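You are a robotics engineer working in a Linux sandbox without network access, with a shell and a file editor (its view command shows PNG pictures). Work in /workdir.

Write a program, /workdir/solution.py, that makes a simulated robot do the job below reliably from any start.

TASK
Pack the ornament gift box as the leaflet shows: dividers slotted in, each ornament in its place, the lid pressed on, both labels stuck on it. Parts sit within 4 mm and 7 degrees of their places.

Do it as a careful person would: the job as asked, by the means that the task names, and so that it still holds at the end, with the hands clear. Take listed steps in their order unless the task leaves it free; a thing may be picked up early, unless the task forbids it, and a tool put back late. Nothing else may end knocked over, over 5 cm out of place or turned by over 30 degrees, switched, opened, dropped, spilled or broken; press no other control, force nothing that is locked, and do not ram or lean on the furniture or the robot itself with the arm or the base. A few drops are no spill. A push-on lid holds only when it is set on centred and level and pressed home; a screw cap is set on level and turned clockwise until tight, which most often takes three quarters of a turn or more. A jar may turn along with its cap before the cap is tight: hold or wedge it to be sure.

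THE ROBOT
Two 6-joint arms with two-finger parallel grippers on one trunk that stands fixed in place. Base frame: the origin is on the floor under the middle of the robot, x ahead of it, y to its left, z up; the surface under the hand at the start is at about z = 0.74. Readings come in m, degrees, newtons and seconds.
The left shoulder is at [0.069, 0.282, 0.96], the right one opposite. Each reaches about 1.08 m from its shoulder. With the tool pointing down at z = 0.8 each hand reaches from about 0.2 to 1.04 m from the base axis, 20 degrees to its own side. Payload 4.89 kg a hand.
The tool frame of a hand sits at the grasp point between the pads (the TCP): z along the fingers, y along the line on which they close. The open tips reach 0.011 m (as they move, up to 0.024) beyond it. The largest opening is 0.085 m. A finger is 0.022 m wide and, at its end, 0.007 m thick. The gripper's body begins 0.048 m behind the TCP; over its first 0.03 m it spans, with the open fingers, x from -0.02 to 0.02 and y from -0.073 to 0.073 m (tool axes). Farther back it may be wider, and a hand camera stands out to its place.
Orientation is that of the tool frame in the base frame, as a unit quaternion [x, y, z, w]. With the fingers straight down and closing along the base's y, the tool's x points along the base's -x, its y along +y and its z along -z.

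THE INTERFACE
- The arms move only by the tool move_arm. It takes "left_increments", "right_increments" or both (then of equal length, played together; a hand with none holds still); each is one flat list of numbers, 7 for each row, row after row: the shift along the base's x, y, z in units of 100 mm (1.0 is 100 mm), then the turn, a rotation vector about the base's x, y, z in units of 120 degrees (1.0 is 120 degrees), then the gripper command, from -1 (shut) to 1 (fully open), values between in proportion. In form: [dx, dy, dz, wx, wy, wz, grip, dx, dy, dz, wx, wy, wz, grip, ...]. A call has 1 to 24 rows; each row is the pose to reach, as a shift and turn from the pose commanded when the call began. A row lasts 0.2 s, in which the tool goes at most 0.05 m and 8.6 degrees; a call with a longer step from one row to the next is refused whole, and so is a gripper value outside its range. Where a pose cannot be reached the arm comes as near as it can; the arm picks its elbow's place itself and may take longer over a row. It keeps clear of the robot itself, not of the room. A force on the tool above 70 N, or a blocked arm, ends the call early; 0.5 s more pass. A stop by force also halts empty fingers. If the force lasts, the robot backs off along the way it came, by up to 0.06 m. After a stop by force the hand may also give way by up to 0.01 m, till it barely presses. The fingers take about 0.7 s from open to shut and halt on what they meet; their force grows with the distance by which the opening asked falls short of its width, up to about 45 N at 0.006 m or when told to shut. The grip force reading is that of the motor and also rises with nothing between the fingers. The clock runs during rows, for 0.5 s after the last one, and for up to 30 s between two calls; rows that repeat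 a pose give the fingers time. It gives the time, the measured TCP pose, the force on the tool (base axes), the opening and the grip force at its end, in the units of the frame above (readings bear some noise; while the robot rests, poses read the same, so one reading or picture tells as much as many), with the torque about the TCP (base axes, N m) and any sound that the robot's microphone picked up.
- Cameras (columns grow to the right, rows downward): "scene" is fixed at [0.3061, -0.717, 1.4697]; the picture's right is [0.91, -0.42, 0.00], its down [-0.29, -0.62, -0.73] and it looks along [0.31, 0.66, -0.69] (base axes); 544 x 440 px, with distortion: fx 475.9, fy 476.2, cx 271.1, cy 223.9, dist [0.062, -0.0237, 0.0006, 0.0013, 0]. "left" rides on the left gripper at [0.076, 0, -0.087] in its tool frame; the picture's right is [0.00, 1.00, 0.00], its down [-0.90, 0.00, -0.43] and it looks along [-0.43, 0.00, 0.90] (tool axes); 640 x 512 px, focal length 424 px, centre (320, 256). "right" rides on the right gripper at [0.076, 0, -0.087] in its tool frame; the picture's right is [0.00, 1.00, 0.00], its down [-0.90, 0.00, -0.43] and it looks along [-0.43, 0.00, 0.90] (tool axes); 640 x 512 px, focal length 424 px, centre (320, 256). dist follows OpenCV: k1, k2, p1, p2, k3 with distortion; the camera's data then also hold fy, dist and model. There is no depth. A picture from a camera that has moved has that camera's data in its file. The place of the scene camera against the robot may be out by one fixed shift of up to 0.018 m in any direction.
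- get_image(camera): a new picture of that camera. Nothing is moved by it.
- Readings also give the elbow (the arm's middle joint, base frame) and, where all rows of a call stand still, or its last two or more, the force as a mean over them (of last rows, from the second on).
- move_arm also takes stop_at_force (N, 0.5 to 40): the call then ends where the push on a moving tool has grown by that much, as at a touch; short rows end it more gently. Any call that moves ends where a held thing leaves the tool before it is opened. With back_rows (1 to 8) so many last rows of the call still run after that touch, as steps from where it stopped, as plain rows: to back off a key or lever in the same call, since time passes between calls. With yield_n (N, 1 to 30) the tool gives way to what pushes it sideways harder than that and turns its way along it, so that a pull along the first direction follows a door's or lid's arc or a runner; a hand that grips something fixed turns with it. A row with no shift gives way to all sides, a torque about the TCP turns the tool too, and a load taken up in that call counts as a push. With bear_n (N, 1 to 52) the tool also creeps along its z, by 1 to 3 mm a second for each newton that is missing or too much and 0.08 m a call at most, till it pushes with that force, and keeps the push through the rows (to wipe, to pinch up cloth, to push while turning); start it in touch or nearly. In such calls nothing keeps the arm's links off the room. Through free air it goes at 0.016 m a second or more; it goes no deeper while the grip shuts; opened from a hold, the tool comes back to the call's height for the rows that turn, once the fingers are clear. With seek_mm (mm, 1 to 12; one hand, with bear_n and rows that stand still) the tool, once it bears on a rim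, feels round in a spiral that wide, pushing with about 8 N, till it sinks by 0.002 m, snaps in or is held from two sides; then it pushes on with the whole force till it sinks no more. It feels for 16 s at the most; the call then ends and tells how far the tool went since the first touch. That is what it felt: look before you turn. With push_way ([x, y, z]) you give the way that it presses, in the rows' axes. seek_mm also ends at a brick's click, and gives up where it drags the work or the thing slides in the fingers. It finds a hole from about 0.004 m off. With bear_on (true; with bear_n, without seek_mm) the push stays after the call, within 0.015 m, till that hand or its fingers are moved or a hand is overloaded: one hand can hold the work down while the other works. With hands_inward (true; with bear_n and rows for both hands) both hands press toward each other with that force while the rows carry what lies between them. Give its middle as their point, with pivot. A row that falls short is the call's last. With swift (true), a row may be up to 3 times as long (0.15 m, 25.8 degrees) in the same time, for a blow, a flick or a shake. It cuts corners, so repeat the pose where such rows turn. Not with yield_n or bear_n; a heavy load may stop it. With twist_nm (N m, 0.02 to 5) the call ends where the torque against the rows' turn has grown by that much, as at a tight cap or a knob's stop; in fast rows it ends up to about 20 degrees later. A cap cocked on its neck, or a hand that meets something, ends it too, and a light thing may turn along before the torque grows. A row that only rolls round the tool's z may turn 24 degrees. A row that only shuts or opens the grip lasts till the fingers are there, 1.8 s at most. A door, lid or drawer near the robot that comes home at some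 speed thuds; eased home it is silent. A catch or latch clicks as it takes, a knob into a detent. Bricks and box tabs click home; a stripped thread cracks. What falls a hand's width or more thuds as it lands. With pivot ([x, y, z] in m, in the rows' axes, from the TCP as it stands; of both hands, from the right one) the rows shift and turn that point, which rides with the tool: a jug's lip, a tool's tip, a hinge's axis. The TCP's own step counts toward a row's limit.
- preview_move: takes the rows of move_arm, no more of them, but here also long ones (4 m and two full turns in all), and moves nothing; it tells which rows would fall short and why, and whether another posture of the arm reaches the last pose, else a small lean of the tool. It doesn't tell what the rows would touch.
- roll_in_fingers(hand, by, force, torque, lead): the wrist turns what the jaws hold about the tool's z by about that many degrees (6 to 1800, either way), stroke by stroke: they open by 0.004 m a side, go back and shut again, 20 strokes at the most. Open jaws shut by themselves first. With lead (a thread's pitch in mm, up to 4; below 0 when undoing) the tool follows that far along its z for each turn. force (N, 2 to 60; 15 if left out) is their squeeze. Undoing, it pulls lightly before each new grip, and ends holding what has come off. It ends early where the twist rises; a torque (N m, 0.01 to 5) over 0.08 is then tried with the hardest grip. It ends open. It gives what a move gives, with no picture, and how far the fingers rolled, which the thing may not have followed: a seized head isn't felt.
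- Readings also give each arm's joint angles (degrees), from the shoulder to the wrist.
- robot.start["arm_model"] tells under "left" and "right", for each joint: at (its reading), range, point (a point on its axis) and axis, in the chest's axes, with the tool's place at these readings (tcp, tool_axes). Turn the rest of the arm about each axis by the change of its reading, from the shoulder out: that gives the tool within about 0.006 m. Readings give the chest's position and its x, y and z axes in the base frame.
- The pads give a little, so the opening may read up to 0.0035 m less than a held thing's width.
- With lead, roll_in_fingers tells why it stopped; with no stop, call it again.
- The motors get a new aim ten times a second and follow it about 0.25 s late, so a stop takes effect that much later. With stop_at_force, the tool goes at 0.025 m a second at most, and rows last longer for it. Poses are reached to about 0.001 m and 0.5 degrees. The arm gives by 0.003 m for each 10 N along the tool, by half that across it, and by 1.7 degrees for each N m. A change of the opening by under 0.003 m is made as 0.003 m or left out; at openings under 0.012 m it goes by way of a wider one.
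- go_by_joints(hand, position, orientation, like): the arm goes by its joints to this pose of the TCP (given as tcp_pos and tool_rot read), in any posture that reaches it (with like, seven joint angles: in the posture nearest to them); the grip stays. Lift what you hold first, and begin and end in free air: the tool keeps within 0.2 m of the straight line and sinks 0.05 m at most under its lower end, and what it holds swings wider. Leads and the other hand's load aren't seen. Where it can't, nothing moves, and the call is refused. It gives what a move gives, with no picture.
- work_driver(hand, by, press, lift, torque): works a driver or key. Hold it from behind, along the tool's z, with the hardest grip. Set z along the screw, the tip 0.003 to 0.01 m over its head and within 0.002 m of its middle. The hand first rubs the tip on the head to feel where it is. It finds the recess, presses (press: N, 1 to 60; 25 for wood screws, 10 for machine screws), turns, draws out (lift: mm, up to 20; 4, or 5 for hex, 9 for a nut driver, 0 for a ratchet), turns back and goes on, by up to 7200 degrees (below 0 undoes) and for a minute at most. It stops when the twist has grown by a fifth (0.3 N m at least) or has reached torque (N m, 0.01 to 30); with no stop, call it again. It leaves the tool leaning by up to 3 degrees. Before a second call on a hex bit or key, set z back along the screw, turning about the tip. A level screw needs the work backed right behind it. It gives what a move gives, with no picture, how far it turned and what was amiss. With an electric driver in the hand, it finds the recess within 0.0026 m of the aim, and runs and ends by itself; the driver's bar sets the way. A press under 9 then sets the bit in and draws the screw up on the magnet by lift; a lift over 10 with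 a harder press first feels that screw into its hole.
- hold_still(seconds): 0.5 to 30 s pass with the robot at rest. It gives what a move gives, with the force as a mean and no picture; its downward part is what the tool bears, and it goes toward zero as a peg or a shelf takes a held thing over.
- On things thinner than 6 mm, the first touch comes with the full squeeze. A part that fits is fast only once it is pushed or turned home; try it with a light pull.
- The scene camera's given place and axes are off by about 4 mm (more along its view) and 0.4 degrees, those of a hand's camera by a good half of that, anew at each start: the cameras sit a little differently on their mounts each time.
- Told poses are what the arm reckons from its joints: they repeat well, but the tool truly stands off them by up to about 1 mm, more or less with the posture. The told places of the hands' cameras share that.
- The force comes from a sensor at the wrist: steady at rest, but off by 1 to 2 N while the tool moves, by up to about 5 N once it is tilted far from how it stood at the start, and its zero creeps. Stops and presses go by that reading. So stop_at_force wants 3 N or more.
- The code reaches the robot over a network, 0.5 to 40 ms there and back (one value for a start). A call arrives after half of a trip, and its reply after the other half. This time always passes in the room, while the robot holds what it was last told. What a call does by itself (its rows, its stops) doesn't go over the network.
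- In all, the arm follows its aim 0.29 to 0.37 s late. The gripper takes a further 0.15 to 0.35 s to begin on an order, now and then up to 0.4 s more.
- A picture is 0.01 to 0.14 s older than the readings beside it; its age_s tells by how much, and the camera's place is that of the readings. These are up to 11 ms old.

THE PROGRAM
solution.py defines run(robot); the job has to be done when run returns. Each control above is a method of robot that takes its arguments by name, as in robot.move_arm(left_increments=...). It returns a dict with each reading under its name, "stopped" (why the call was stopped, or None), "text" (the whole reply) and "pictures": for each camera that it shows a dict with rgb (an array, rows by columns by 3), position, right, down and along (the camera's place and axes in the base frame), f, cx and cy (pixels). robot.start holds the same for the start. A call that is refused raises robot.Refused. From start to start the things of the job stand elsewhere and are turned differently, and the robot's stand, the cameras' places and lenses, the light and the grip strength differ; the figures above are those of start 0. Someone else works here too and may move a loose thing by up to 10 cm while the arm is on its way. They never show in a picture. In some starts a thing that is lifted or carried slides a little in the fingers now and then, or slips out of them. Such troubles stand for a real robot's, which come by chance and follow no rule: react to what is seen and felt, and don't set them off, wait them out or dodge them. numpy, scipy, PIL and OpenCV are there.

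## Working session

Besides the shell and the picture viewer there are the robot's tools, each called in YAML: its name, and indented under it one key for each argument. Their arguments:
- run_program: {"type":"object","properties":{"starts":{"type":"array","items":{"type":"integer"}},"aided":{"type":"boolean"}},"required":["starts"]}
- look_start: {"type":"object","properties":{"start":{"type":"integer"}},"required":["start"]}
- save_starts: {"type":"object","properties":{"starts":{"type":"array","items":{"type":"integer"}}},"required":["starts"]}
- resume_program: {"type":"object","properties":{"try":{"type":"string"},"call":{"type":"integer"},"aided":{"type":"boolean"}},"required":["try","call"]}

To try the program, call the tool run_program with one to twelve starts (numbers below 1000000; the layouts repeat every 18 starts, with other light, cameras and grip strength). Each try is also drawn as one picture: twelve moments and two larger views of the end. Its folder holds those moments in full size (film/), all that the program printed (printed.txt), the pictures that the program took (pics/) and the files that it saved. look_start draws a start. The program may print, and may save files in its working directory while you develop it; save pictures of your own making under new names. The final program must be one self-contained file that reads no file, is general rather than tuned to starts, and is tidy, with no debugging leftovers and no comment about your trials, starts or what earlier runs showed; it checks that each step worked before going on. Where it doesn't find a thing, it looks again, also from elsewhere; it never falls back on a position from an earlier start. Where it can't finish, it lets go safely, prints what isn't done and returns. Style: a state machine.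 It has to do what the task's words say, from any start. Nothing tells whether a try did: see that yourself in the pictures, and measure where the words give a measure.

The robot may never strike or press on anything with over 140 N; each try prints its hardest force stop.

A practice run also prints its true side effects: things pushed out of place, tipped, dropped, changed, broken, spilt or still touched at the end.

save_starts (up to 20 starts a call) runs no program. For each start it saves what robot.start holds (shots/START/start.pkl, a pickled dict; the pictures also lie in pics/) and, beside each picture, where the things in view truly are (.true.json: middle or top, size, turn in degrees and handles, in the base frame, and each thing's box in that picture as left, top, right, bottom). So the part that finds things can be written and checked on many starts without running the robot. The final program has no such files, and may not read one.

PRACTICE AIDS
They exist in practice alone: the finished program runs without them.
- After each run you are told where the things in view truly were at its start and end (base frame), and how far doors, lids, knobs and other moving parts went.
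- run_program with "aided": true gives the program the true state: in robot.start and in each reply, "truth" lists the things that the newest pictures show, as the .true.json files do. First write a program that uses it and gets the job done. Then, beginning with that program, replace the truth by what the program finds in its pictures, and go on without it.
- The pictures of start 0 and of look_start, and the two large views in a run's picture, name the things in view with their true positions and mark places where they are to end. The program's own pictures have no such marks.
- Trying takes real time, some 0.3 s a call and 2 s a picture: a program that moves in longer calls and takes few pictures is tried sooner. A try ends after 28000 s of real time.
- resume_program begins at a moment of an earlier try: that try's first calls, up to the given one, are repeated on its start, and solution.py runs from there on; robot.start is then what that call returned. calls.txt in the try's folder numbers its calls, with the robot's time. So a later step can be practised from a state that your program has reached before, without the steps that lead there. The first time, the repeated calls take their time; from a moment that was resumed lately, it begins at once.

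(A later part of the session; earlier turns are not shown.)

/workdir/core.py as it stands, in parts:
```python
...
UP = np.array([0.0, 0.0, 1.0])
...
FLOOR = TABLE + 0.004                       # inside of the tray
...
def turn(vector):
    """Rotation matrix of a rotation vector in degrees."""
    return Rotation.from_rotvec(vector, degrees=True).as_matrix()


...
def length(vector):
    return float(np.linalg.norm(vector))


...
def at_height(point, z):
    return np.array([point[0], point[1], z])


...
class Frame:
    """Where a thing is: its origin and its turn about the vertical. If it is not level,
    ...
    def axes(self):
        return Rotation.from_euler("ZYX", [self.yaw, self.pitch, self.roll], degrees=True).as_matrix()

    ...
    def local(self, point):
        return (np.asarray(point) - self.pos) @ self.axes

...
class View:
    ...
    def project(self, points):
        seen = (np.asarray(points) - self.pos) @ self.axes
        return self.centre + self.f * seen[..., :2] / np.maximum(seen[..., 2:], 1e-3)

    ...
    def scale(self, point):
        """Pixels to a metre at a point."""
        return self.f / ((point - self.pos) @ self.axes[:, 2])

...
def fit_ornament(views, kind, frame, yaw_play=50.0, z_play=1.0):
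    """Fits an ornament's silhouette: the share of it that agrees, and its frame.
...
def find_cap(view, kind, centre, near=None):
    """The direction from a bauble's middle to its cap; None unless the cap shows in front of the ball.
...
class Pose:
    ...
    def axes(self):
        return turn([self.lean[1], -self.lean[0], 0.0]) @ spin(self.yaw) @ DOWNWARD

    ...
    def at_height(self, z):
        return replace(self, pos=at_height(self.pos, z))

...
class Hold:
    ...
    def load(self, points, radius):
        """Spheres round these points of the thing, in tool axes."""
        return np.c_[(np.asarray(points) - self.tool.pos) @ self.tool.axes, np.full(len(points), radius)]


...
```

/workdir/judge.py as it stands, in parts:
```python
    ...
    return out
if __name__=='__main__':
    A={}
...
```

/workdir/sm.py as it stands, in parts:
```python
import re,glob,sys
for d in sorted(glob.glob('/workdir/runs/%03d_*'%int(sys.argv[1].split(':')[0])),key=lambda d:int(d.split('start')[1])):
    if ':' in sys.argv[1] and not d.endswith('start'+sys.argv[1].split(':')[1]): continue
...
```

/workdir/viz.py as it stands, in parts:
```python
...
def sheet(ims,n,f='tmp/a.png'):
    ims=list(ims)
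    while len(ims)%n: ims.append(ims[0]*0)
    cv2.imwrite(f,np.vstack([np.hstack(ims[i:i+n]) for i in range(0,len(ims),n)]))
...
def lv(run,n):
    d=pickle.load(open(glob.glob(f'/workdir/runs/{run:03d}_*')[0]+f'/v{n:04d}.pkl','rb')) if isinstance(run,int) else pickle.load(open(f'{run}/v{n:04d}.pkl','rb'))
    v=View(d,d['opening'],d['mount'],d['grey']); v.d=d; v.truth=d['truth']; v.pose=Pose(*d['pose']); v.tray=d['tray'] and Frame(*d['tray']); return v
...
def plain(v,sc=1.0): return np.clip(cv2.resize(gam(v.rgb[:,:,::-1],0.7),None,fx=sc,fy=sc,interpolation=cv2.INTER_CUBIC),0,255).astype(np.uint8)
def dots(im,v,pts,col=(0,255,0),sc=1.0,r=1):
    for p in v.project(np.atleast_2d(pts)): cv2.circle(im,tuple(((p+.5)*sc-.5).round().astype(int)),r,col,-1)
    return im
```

run_program:
  starts: [82,83,84,85]
  aided: true

```text
start 82: the program ran to its end; ended at 580 s after 290 calls; force stops 0; side effects: none; picture: runs/099_start82/film.png
truly, at the start (base frame, m): large kraft tray middle [0.525, -0.004, 0.762], turned 124.0 degrees; long divider middle [0.814, 0.046, 0.764], turned -111.0 degrees; short divider middle [0.846, 0.034, 0.764], turned -111.0 degrees; short divider middle [0.878, 0.022, 0.764], turned -111.0 degrees; red bauble middle [0.514, 0.184, 0.76], turned -7.0 degrees; red bauble middle [0.738, -0.014, 0.76], turned 80.0 degrees; gold bauble middle [0.907, 0.21, 0.764], turned -176.0 degrees; gold bauble middle [0.729, 0.133, 0.76], turned 116.0 degrees; red yarn ball middle [0.849, 0.233, 0.76], turned 60.0 degrees; red yarn ball middle [1.006, 0.402, 0.756], turned 176.0 degrees; gilded pine cone middle [0.773, 0.37, 0.759], turned 180.0 degrees; gilded pine cone middle [0.773, 0.25, 0.759], turned 0.0 degrees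; berry sprig middle [0.775, 0.462, 0.757], turned -170.0 degrees; cinnamon bundle middle [0.624, 0.433, 0.756], turned -2.0 degrees; berry sprig middle [1.003, 0.325, 0.754], turned -111.0 degrees; cinnamon bundle middle [0.926, 0.47, 0.752], turned -163.0 degrees
truly, at the end (base frame, m): large kraft tray middle [0.461, 0.022, 0.762], turned 124.0 degrees; long divider middle [0.46, 0.023, 0.762], turned -56.0 degrees; short divider middle [0.428, 0.07, 0.762], turned -147.0 degrees; short divider middle [0.492, -0.025, 0.762], turned -146.0 degrees; red bauble middle [0.366, 0.059, 0.763], turned -21.0 degrees; red bauble middle [0.557, -0.013, 0.763], turned 48.0 degrees; gold bauble middle [0.459, -0.081, 0.763], turned 133.0 degrees; red yarn ball middle [0.849, 0.233, 0.76], turned 60.0 degrees; red yarn ball middle [1.006, 0.402, 0.756], turned 176.0 degrees; gilded pine cone middle [0.773, 0.37, 0.759], turned 180.0 degrees; gilded pine cone middle [0.773, 0.25, 0.759], turned 0.0 degrees; berry sprig middle [0.775, 0.462, 0.757], turned -170.0 degrees; cinnamon bundle middle [0.624, 0.433, 0.756], turned -2.0 degrees; berry sprig middle [1.003, 0.325, 0.754], turned -111.0 degrees; cinnamon bundle middle [0.926, 0.47, 0.752], turned -163.0 degrees; striped price label middle [0.615, -0.238, 0.78], turned 23.0 degrees
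Not done: straightening the first red bauble (it seems to be 4 mm and 15 degrees off its place)
calls 290 pics 70 t 579.5

start 83: the program ran to its end; ended at 685 s after 326 calls; force stops 0; side effects: none; picture: runs/099_start83/film.png
truly, at the start (base frame, m): large kraft tray middle [0.426, -0.063, 0.762], turned 175.0 degrees; long divider middle [0.667, -0.069, 0.764], turned -70.0 degrees; short divider middle [0.699, -0.058, 0.764], turned -70.0 degrees; short divider middle [0.731, -0.046, 0.764], turned -70.0 degrees; red bauble middle [0.413, 0.112, 0.76], turned -166.0 degrees; red bauble middle [0.532, 0.163, 0.764], turned -172.0 degrees; gold bauble middle [0.514, 0.446, 0.76], turned -75.0 degrees; gold bauble middle [0.353, 0.32, 0.76], turned 82.0 degrees; red yarn ball middle [0.532, 0.071, 0.756], turned 90.0 degrees; red yarn ball middle [0.354, 0.173, 0.756], turned -77.0 degrees; gilded pine cone middle [0.623, 0.32, 0.759], turned 180.0 degrees; gilded pine cone middle [0.623, 0.2, 0.759], turned 0.0 degrees; berry sprig middle [0.678, 0.324, 0.758], turned 0.0 degrees; cinnamon bundle middle [0.764, 0.305, 0.756], turned -137.0 degrees; berry sprig middle [0.622, 0.07, 0.754], turned -92.0 degrees; cinnamon bundle middle [0.742, 0.162, 0.756], turned 122.0 degrees
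truly, at the end (base frame, m): large kraft tray middle [0.424, -0.062, 0.762], turned 175.0 degrees; long divider middle [0.423, -0.063, 0.762], turned 175.0 degrees; short divider middle [0.366, -0.058, 0.762], turned -96.0 degrees; short divider middle [0.48, -0.068, 0.762], turned -94.0 degrees; red bauble middle [0.336, -0.113, 0.763], turned -130.0 degrees; red bauble middle [0.512, -0.011, 0.763], turned -134.0 degrees; gold bauble middle [0.502, -0.128, 0.763], turned 108.0 degrees; gold bauble middle [0.346, 0.006, 0.764], turned 86.0 degrees; red yarn ball middle [0.532, 0.071, 0.756], turned 90.0 degrees; red yarn ball middle [0.354, 0.173, 0.756], turned -77.0 degrees; gilded pine cone middle [0.623, 0.32, 0.759], turned 180.0 degrees; gilded pine cone middle [0.623, 0.2, 0.759], turned 0.0 degrees; berry sprig middle [0.678, 0.324, 0.758], turned 0.0 degrees; cinnamon bundle middle [0.764, 0.305, 0.756], turned -137.0 degrees; berry sprig middle [0.622, 0.07, 0.754], turned -92.0 degrees; cinnamon bundle middle [0.742, 0.162, 0.756], turned 122.0 degrees
Not done: straightening the first red bauble (it seems to be 4 mm and 16 degrees off its place)
calls 326 pics 71 t 685.3

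start 84: the program ran to its end; ended at 584 s after 291 calls; force stops 0; side effects: none; picture: runs/099_start84/film.png
truly, at the start (base frame, m): large kraft tray middle [0.553, -0.073, 0.762], turned 82.0 degrees; long divider middle [0.753, -0.077, 0.764], turned -57.0 degrees; short divider middle [0.781, -0.059, 0.764], turned -57.0 degrees; short divider middle [0.81, -0.04, 0.764], turned -57.0 degrees; red bauble middle [0.799, 0.216, 0.764], turned -15.0 degrees; red bauble middle [0.663, 0.16, 0.764], turned -114.0 degrees; gold bauble middle [0.492, 0.35, 0.76], turned 162.0 degrees; gold bauble middle [0.689, 0.097, 0.76], turned 99.0 degrees; red yarn ball middle [0.627, 0.083, 0.756], turned -54.0 degrees; red yarn ball middle [0.512, 0.086, 0.756], turned 105.0 degrees; gilded pine cone middle [0.723, 0.32, 0.759], turned 180.0 degrees; gilded pine cone middle [0.723, 0.2, 0.759], turned 0.0 degrees; berry sprig middle [0.821, 0.439, 0.754], turned -106.0 degrees; cinnamon bundle middle [0.933, 0.231, 0.752], turned -3.0 degrees; berry sprig middle [0.815, 0.142, 0.758], turned 103.0 degrees; cinnamon bundle middle [0.953, 0.317, 0.752], turned 2.0 degrees
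truly, at the end (base frame, m): large kraft tray middle [0.554, -0.071, 0.762], turned 82.0 degrees; long divider middle [0.554, -0.071, 0.762], turned 82.0 degrees; short divider middle [0.562, -0.015, 0.762], turned -8.0 degrees; short divider middle [0.546, -0.129, 0.762], turned -8.0 degrees; red bauble middle [0.799, 0.216, 0.764], turned -15.0 degrees; red bauble middle [0.506, 0.02, 0.763], turned -173.0 degrees; gold bauble middle [0.483, -0.147, 0.763], turned -96.0 degrees; gold bauble middle [0.624, 0.006, 0.763], turned -4.0 degrees; red yarn ball middle [0.627, 0.083, 0.756], turned -54.0 degrees; red yarn ball middle [0.512, 0.086, 0.756], turned 105.0 degrees; gilded pine cone middle [0.723, 0.32, 0.759], turned 180.0 degrees; gilded pine cone middle [0.723, 0.2, 0.759], turned 0.0 degrees; berry sprig middle [0.821, 0.439, 0.754], turned -106.0 degrees; cinnamon bundle middle [0.933, 0.231, 0.752], turned -3.0 degrees; berry sprig middle [0.815, 0.142, 0.758], turned 103.0 degrees; cinnamon bundle middle [0.953, 0.317, 0.752], turned 2.0 degrees
Not done: the second red bauble (it was not found); straightening the first red bauble (it seems to be 3 mm and 18 degrees off its place)
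calls 291 pics 76 t 583.8

start 85: the program ran to its end; ended at 672 s after 327 calls; force stops 0; side effects: none; picture: runs/099_start85/film.png
truly, at the start (base frame, m): large kraft tray middle [0.621, 0.005, 0.762], turned 77.0 degrees; long divider middle [0.78, 0.03, 0.764], turned -106.0 degrees; short divider middle [0.813, 0.02, 0.764], turned -106.0 degrees; short divider middle [0.846, 0.011, 0.764], turned -106.0 degrees; red bauble middle [0.659, 0.482, 0.764], turned 12.0 degrees; red bauble middle [0.482, 0.218, 0.76], turned -92.0 degrees; gold bauble middle [0.718, 0.179, 0.76], turned -129.0 degrees; gold bauble middle [0.736, 0.472, 0.764], turned -173.0 degrees; red yarn ball middle [0.573, 0.517, 0.756], turned 41.0 degrees; red yarn ball middle [0.635, 0.344, 0.76], turned -179.0 degrees; gilded pine cone middle [0.773, 0.42, 0.759], turned 180.0 degrees; gilded pine cone middle [0.773, 0.3, 0.759], turned 0.0 degrees; berry sprig middle [0.615, 0.176, 0.754], turned 77.0 degrees; cinnamon bundle middle [0.953, 0.466, 0.754], turned -21.0 degrees; berry sprig middle [0.869, 0.265, 0.758], turned 57.0 degrees; cinnamon bundle middle [0.982, 0.365, 0.752], turned -119.0 degrees
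truly, at the end (base frame, m): large kraft tray middle [0.622, 0.001, 0.762], turned 77.0 degrees; long divider middle [0.622, 0.001, 0.762], turned -103.0 degrees; short divider middle [0.635, 0.056, 0.762], turned 168.0 degrees; short divider middle [0.61, -0.055, 0.762], turned 167.0 degrees; red bauble middle [0.662, -0.094, 0.763], turned -86.0 degrees; red bauble middle [0.584, 0.096, 0.763], turned -171.0 degrees; gold bauble middle [0.698, 0.071, 0.763], turned 12.0 degrees; gold bauble middle [0.546, -0.07, 0.763], turned 74.0 degrees; red yarn ball middle [0.573, 0.517, 0.756], turned 41.0 degrees; red yarn ball middle [0.635, 0.344, 0.76], turned -179.0 degrees; gilded pine cone middle [0.773, 0.42, 0.759], turned 180.0 degrees; gilded pine cone middle [0.773, 0.3, 0.759], turned 0.0 degrees; berry sprig middle [0.615, 0.176, 0.754], turned 77.0 degrees; cinnamon bundle middle [0.953, 0.466, 0.754], turned -21.0 degrees; berry sprig middle [0.869, 0.265, 0.758], turned 57.0 degrees; cinnamon bundle middle [0.982, 0.365, 0.752], turned -119.0 degrees
Not done: straightening the first red bauble (it seems to be 4 mm and 16 degrees off its place)
calls 327 pics 75 t 672.1
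```

```bash
cd /workdir && for d in runs/099_*; do echo $d; sed -n '/^#16/,$p' $d/log.txt | grep -v "find>check\|correct>check\|^calls" | sed 's/trayerr.*//; s/cpu [0-9]*//; s/straightening the//' | cut -c1-130; done
```

```text
runs/099_start82
#16  first gold bauble  @227 t=435
   check>correct @231  TRUE [ 2.7 -1.4  0.  60. ] ROLL [-4.3 -0.2  0. ] 
   check>done @239  seen 1.7 3.9 TRUE [-1.4 -0.6  0.  46. ] 
#17  second gold bauble  @239 t=459
   check>correct @244  TRUE [-0.5 -3.7  0.  49. ] ROLL [-1.  -1.2  0. ] 
   check>done @252  seen 3.2 3.8 TRUE [-1.1 -2.8  0.  46. ] 
#18  first red bauble  @252 t=488
   check>correct @257  TRUE [-1.  0.  0. 50.] ROLL [-1.4 -1.8  0. ] 
   check>done @268  seen 3.9 14.7 TRUE [-2.6 -2.5  0.  45. ] 
#19  second red bauble  @268 t=529
   check>correct @273  TRUE [-5.1 -0.9  0.  39. ] ROLL [2.7 0.8 0. ] 
   check>correct @281  TRUE [-1.6 -0.8  0.  49. ] ROLL [-1.7 -0.3  0. ] 
   check>done @289  seen 2.7 3.1 TRUE [-3.8 -0.5  0.  43. ] 
Not done:  first red bauble (it seems to be 4 mm and 15 degrees off its place)
runs/099_start83
#16  first gold bauble  @258 t=520
   check>correct @262  TRUE [-10.7  -1.3   0.   26. ] ROLL [ 7.8 -1.8  0. ] 
   check>done @270  seen 0.4 0.0 TRUE [-2.6  0.1  0.   6. ] 
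#17  second gold bauble  @270 t=543
   check>correct @276  TRUE [-1.7 -4.3  0.  49. ] ROLL [-1.4 -1.8  0. ] 
   check>done @286  seen 3.8 4.7 TRUE [-2.4 -2.4  0.  45. ] 
#18  first red bauble  @286 t=584
   check>correct @291  TRUE [-0.8 -1.6  0.  50. ] ROLL [-1.6 -1.1  0. ] 
   check>done @299  seen 4.1 15.6 TRUE [-2.6 -2.9  0.  44. ] 
#19  second red bauble  @299 t=612
   check>correct @304  TRUE [-5.  0.  0. 40.] ROLL [2.8 0.3 0. ] 
   check>correct @314  TRUE [-1.9  0.2  0.  48. ] ROLL [-0.8 -2.4  0. ] 
   check>done @324  seen 3.1 4.6 TRUE [-2.7 -2.8  0.  46. ] 
Not done:  first red bauble (it seems to be 4 mm and 16 degrees off its place)
runs/099_start84
#16  first gold bauble  @241 t=464
   check>correct @245  TRUE [ 2.8 -2.7  0.  58. ] ROLL [-5.3  0.3  0. ] 
   check>correct @253  TRUE [-3.3 -2.9  0.  40. ] ROLL [ 2.  -0.9  0. ] 
   check>done @261  seen 1.2 2.7 TRUE [-0.1 -2.3  0.  47. ] 
#17  second gold bauble  @261 t=508
   check>correct @266  TRUE [-0.5 -3.1  0.  49. ] ROLL [-1.3 -2.2  0. ] 
   check>done @274  seen 2.5 6.7 TRUE [-1.2 -1.   0.  46. ] 
#18  first red bauble  @274 t=539
   check>correct @279  TRUE [-1.2 -0.5  0.  50. ] ROLL [-0.8 -1.5  0. ] 
   check>done @290  seen 2.9 18.1 TRUE [-2.  -1.8  0.  48. ] 
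#19  second red bauble  @290 t=579
   find>done @290 
Not done: the second red bauble (it was not found);  first red bauble (it seems to be 3 mm and 18 degrees off its place)
runs/099_start85
#16  first gold bauble  @257 t=502
   check>correct @261  TRUE [ 1.8 -1.6  0.  59. ] ROLL [-4.  1.  0.] 
   check>correct @269  TRUE [-2.5 -2.7  0.  45. ] ROLL [ 1.2 -0.5  0. ] 
   check>done @277  seen 2.5 5.5 TRUE [-1.3 -1.9  0.  49. ] 
#17  second gold bauble  @277 t=547
   check>correct @282  TRUE [ 1.4 -3.5  0.  49. ] ROLL [-1.9 -0.9  0. ] 
   check>done @292  seen 2.3 6.0 TRUE [-0.5 -1.9  0.  42. ] 
#18  first red bauble  @292 t=586
   check>correct @297  TRUE [-0.9 -0.7  0.  49. ] ROLL [-0.6 -2.2  0. ] 
   check>correct @305  TRUE [-2.1 -4.2  0.  47. ] ROLL [0.3 2.3 0. ] 
   check>correct @313  TRUE [-0.8 -0.8  0.  48. ] ROLL [-0.2 -2.6  0. ] 
   check>done @321  seen 4.1 16.3 TRUE [-1.1 -4.   0.  48. ] 
#19  second red bauble  @321 t=656
   check>done @326  seen 2.7 5.4 TRUE [-1.6 -2.   0.  41. ] 
Not done:  first red bauble (it seems to be 4 mm and 16 degrees off its place)
```

```bash
cd /workdir && cat > tmp/c3.py <<'EOF'
import sys; sys.path.insert(0,'/workdir')
from viz import *
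def capviews(run):
    for R in sorted(glob.glob('runs/%03d_*'%run)):
        seen={}
        for f in sorted(glob.glob(R+'/v*.pkl')):
            d=pickle.load(open(f,'rb'))
            if d['tag'] and d['tag'][0].startswith('straight') and d['tag'][1]=='check':
                seen[d['tag'][0]]=seen.get(d['tag'][0],0)+1
                if seen[d['tag'][0]]%2==0: yield R,int(f[-8:-4]),seen[d['tag'][0]]//2
if __name__=='__main__':
  ims=[]
  for R,n,i in capviews(99):
    if i>1: continue
    v=lv(R,n); T=v.tray
    xs=[x for x in v.truth if 'bauble' in x['name']]; x=min(xs,key=lambda x:length(v.project(np.array(x['centre']))-v.centre)); k=x['name'].split()[0]
    s,f=fit_ornament([v],k,Frame(at_height(x['centre'],FLOOR+.0175),0.),z_play=.01); sg=np.sign(T.local(f.pos)[0])
    w=T.axes@turn([0,x['tilt']*sg,0])@UP
    cap=find_cap(v,k,f.pos,w)
    im=plain(v,2.5); dots(im,v,f.pos+.019*w,(255,0,0),sc=2.5,r=3); dots(im,v,f.pos,(255,255,0),sc=2.5,r=3)
    if cap is not None: dots(im,v,f.pos+.019*cap,sc=2.5,r=3)
    c=(v.project(f.pos)*2.5).astype(int); cv2.circle(im,tuple(c+1),int(.0175*2.5*v.scale(f.pos)),(0,255,0),1); im=im[c[1]-150:c[1]+150,c[0]-150:c[0]+150].copy(); cv2.putText(im,'%s %d t%d'%(R[-2:],n,x['tilt']),(2,14),0,.5,(0,255,0)); ims.append(im)
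  sheet(ims,4)
EOF
python3 tmp/c3.py
```

```text
(no output)
```

View /workdir/tmp/a.png

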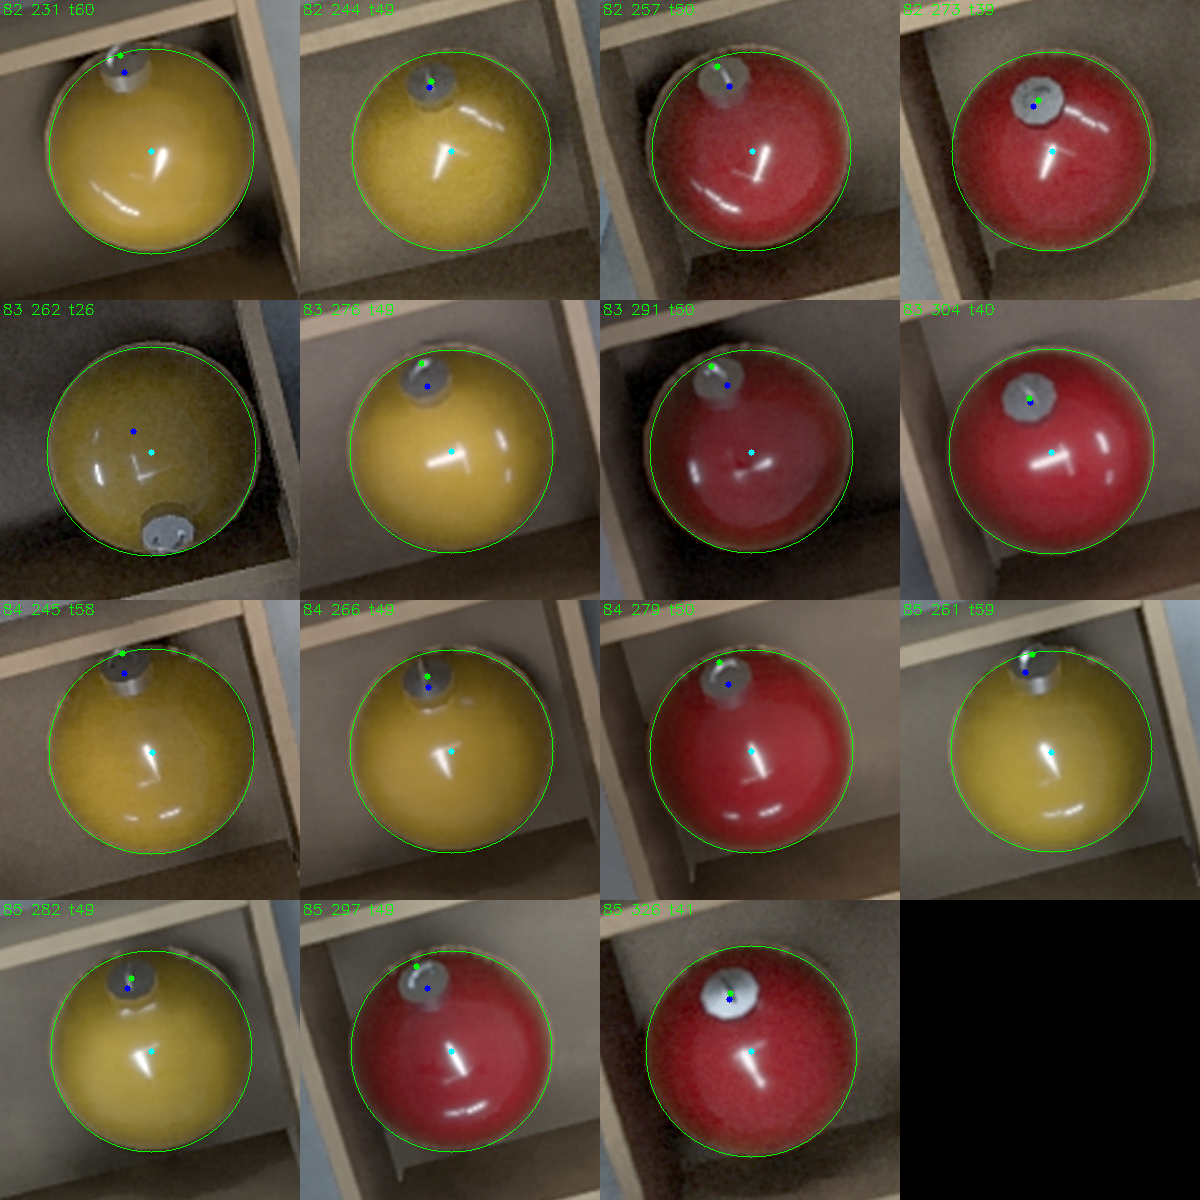

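```bash
cd /workdir && grep "^#8" -A12 runs/099_start83/log.txt | cut -c1-170; python3 tr.py 99:83 gold 120 175; grep "^#11" -A22 runs/099_start84/log.txt | cut -c1-150; sed -n '/    def note/,/    def track_tray/p' src/40_bench.py; sed -n '/^def spot_ornaments/,/^def fit_ornament/p' src/27_ornaments.py
```

```text
#8 the first gold bauble  @163 t=331
   find>pick @166 cpu 0
   pick>set_aside @174 cpu 2 left lean 0 yaw 0 open 51 w 34.7 ASIDE
   set_aside>find @179 cpu 0
   find>pick @183 cpu 0
   pick>place @192 cpu 0 right lean 40 yaw 153 open 51 w 34.7 
   place>check @199 cpu 0 trayerr [ 1.1 -0.1 -0. ]
   check>done @201 cpu 0 err [-8.2 -1.   0. ] seen 8.3 0.0 trayerr [ 0.6 -0.   0. ] TRUE [-8.8 -1.7  0. ] tilt 26
#9 the second gold bauble  @201 t=415
   find>pick @204 cpu 0
   pick>place @212 cpu 0 left lean 48 yaw -14 open 51 w 34.7 
   place>check @219 cpu 0 trayerr [0.4 0.8 0.3]
   check>done @221 cpu 0 err [ 1.6 -4.7  0. ] seen 5.0 0.0 trayerr [0.6 0.9 0.2] TRUE [ 0.  -4.4  0. ] tilt 49
0129 check [ -45.5 -512.9   16. ] y110 t0 [ 103.9 -373.4   16. ] y-93 t0
0157 check [ -45.4 -513.9   16. ] y110 t0 [ 104.  -374.4   16. ] y-93 t0
#11 the second red bauble  @201 t=385
   find>pick @203 cpu 0
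   pick>find @205 cpu 1 left lean 38 yaw -14 open 51 w 85.2 
   find>pick @207 cpu 0
   pick>find @209 cpu 1 left lean 38 yaw -14 open 51 w 85.2 
   find>pick @211 cpu 0
   pick>find @213 cpu 1 left lean 39 yaw -14 open 51 w 85.2 
   find>pick @215 cpu 0
   pick>find @217 cpu 1 left lean 39 yaw -14 open 51 w 85.2 
   find>pick @219 cpu 0
   pick>find @221 cpu 1 left lean 38 yaw -14 open 51 w 85.2 
   find>pick @223 cpu 0
   pick>find @225 cpu 1 left lean 39 yaw -14 open 51 w 85.2 
   find>pick @227 cpu 0
   pick>find @229 cpu 1 left lean 39 yaw -14 open 51 w 85.2 
   find>pick @231 cpu 0
   pick>find @233 cpu 1 left lean 39 yaw -14 open 51 w 85.2 
   find>pick @235 cpu 0
   pick>find @237 cpu 1 left lean 39 yaw -14 open 51 w 85.2 
   find>pick @239 cpu 0
   pick>find @241 cpu 1 left lean 38 yaw -14 open 51 w 85.2 
#16 straightening the first gold bauble  @241 t=464
   find>check @241 cpu 0
    def note(self, view):
        """Brings the list of ornaments up to date with a picture."""
        spotted = [thing for thing in spot_ornaments(view) if self.is_ornament(thing, view)]

        def same(a, b):
            reach = SHAPES[a.kind].half[0] * (0.8 if max(a.blur, b.blur) > 1 else 0.3) + 0.012
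            return SHAPES[a.kind].colour == SHAPES[b.kind].colour and length(flat(a.frame.pos - b.frame.pos)) < reach

        for old in list(self.things):
            new = next((thing for thing in spotted if same(old, thing)), None)
            if new and new.blur > old.blur + 0.1:
                spotted.remove(new)
            elif new or (view.sees(old.extent()).all() and length(view.pos - old.frame.pos) < old.blur + 0.1):
                self.things.remove(old)
        self.things += spotted

    def track_tray(self, *views, reach=0.005):
def spot_ornaments(view, level=TABLE + 0.017, cell=0.002):
    """All that looks like an ornament in a picture, the plainest first."""
    rows, columns = view.clear.shape
    covered = view.on_level(corners((0, columns), (0, rows), (0,))[:, :2], level)
    low, high = np.maximum(covered.min(0)[:2], (0.15, -0.75)), np.minimum(covered.max(0)[:2], (1.3, 0.8))
    xs, ys = np.arange(low[0], high[0], cell), np.arange(low[1], high[1], cell)
    grid = np.dstack([*np.meshgrid(xs, ys, indexing="ij"), np.full((len(xs), len(ys)), level)])
    pixels = view.project(grid)
    seen, found = view.lookup(view.clear, pixels), []
    for kind, shape in SHAPES.items():
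        mask = solid(view, shape, view.on_level(view.centre, level)).astype(np.float32)
        plan = view.sample(mask, pixels) * seen
        yaws = np.arange(0, 180, 7.5) if shape.half[0] > 0.03 else [0.0]
        scores = np.array([cv2.filter2D(plan, -1, stencil(shape, yaw, cell)) for yaw in yaws])
        best = scores.max(0)
        for i, j in np.argwhere((best > 0.5) & (best == cv2.dilate(best, disc(0.02 / cell)))):
            if shape.rough is None or shape.rough == is_rough(view, grid[i, j]):
                found.append((best[i, j], Thing(kind, Frame(grid[i, j], float(yaws[scores[:, i, j].argmax()])))))
    things = []
    for score, thing in sorted(found, key=lambda f: -f[0]):
        if all((np.abs(t.frame.local(thing.frame.pos)) > SHAPES[t.kind].half + 0.006).any() for t in things):
            thing.blur = length(view.pos - thing.frame.pos) + (not view.sees(thing.extent()).all())
            things.append(thing)
    return things


def depth_outside(mask):
    """For each pixel, how far it lies outside the mask; negative inside."""
    outside, inside = (cv2.distanceTransform(m, cv2.DIST_L2, cv2.DIST_MASK_PRECISE) for m in (1 - mask, mask))
    return cv2.GaussianBlur(np.where(mask > 0, 0.5 - inside, outside - 0.5), (0, 0), 1)


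def silhouette(view, points, count=90):
    """Points at even steps along the outline that a convex body shows."""
    pixels = view.project(points)
    ring = cv2.convexHull(pixels.astype(np.float32), returnPoints=False)[:, 0]
    ring = np.r_[ring, ring[0]]
    run = np.r_[0, np.cumsum(np.linalg.norm(np.diff(pixels[ring], axis=0), axis=1))]
    steps = np.linspace(0, run[-1], count, endpoint=False)
    return np.column_stack([np.interp(steps, run, values) for values in points[ring].T])


def fit_ornament(views, kind, frame, yaw_play=50.0, z_play=1.0):
```

```bash
cd /workdir && sed -n '/^def fit_ornament/,/^def match_berries/p' src/27_ornaments.py; ls runs/099_start83 | grep -E "v01[6-9]" | tr '\n' ' '; cat > tmp/c4.py <<'EOF'
import sys; sys.path.insert(0,'/workdir')
from viz import *
ims=[]
for R,n,k in [('runs/099_start83',n,'gold') for n in (166,168,183,185,194,201)]+[('runs/099_start84',n,'red') for n in (203,205)]:
    try: v=lv(R,n)
    except Exception: continue
    xs=[x for x in v.truth if k+' bauble' in x['name']]; x=min(xs,key=lambda x:length(v.pos-x['centre']) if n!=203 and n!=205 else length(np.array(x['centre'])-(.8,.216,.76))); c0=np.array(x['centre'])
    print(n,v.d['tag'][1],x['centre'],x['tilt'])
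    im=plain(v,2); s,f=fit_ornament([v],k,Frame(c0,0.),z_play=.3); cap=find_cap(v,k,f.pos); print('  ',s,(f.pos-c0)*1000,cap)
    if cap is not None: dots(im,v,f.pos+.019*cap,sc=2,r=3)
    c=(v.project(f.pos)*2).astype(int); cv2.circle(im,tuple(c+1),int(.0175*2*v.scale(f.pos)),(0,255,0),1); im=cv2.copyMakeBorder(im,150,150,150,150,0)[c[1]:c[1]+300,c[0]:c[0]+300].copy(); cv2.putText(im,'%s %d t%d'%(R[-2:],n,x['tilt']),(2,14),0,.5,(0,255,0)); ims.append(im)
sheet(ims,4)
EOF
python3 tmp/c4.py
```

```text
def fit_ornament(views, kind, frame, yaw_play=50.0, z_play=1.0):
    """Fits an ornament's silhouette: the share of it that agrees, and its frame.
    The plays tell by how many degrees and millimetres the given frame may be out."""
    shape, start, change = SHAPES[kind], frame, np.zeros(5)
    maps = [depth_outside(solid(view, shape, frame.pos)) / (MM * view.scale(frame.pos)) for view in views]
    stiffness = np.repeat([0.02, 0.02, 1 / yaw_play, 1 / z_play, 2.0], 8) / 8 ** 0.5
    for loss, scale in (("soft_l1", 2.0), ("soft_l1", 1.0), ("cauchy", 1.0), ("cauchy", 1.0)):
        rims = [silhouette(view, frame.place(shape.points)) for view in views]
        rims = [frame.local(rim[view.sees(rim)]) for view, rim in zip(views, rims)]

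        def errors(x):
            moved = start.moved(x[:4])
            parts = [map_coordinates(m, v.project(moved.place(rim)).T[::-1], order=1, mode="nearest") - x[4]
                     for v, m, rim in zip(views, maps, rims)]
            return np.concatenate(parts + [stiffness * np.repeat(x, 8)])

        result = least_squares(errors, change, loss=loss, f_scale=scale, ftol=1e-3)
        change, frame = result.x, start.moved(result.x[:4])
    misses = np.abs(result.fun[:-len(stiffness)])
    filled = share_on(views, [depths < 0 for depths in maps], frame.place(0.6 * shape.points))
    return filled * (misses < 1 + shape.gaps / 0.005).sum() / max(len(misses), 30), frame


def match_berries(views, frame):
v0166.pkl v0168.pkl v0183.pkl v0186.pkl v0195.pkl 166 find [0.353, 0.32, 0.76] 0
   0.9182481751824818 [ 0.874 -0.473 -0.019] [0. 0. 1.]
168 pick [0.353, 0.32, 0.76] 0
   0.745985401459854 [-0.199 -0.636 -0.029] [0. 0. 1.]
183 find [0.342, -0.22, 0.76] 18
   0.724087591240876 [-1.688  0.685 -0.02 ] [ 0.312 -0.083  0.947]
201 check [0.354, 0.004, 0.764] 26
   0.713154906731549 [-1.203  0.593 -0.004] [ 0.431 -0.041  0.901]
203 find [0.799, 0.216, 0.764] 0
   0.9299270072992699 [ 0.138  0.119 -0.02 ] [0.012 0.014 1.   ]
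205 pick [0.799, 0.216, 0.764] 0
   0.6647526358475263 [ 1.79  -0.123 -0.216] [-0.044  0.077  0.996]
```

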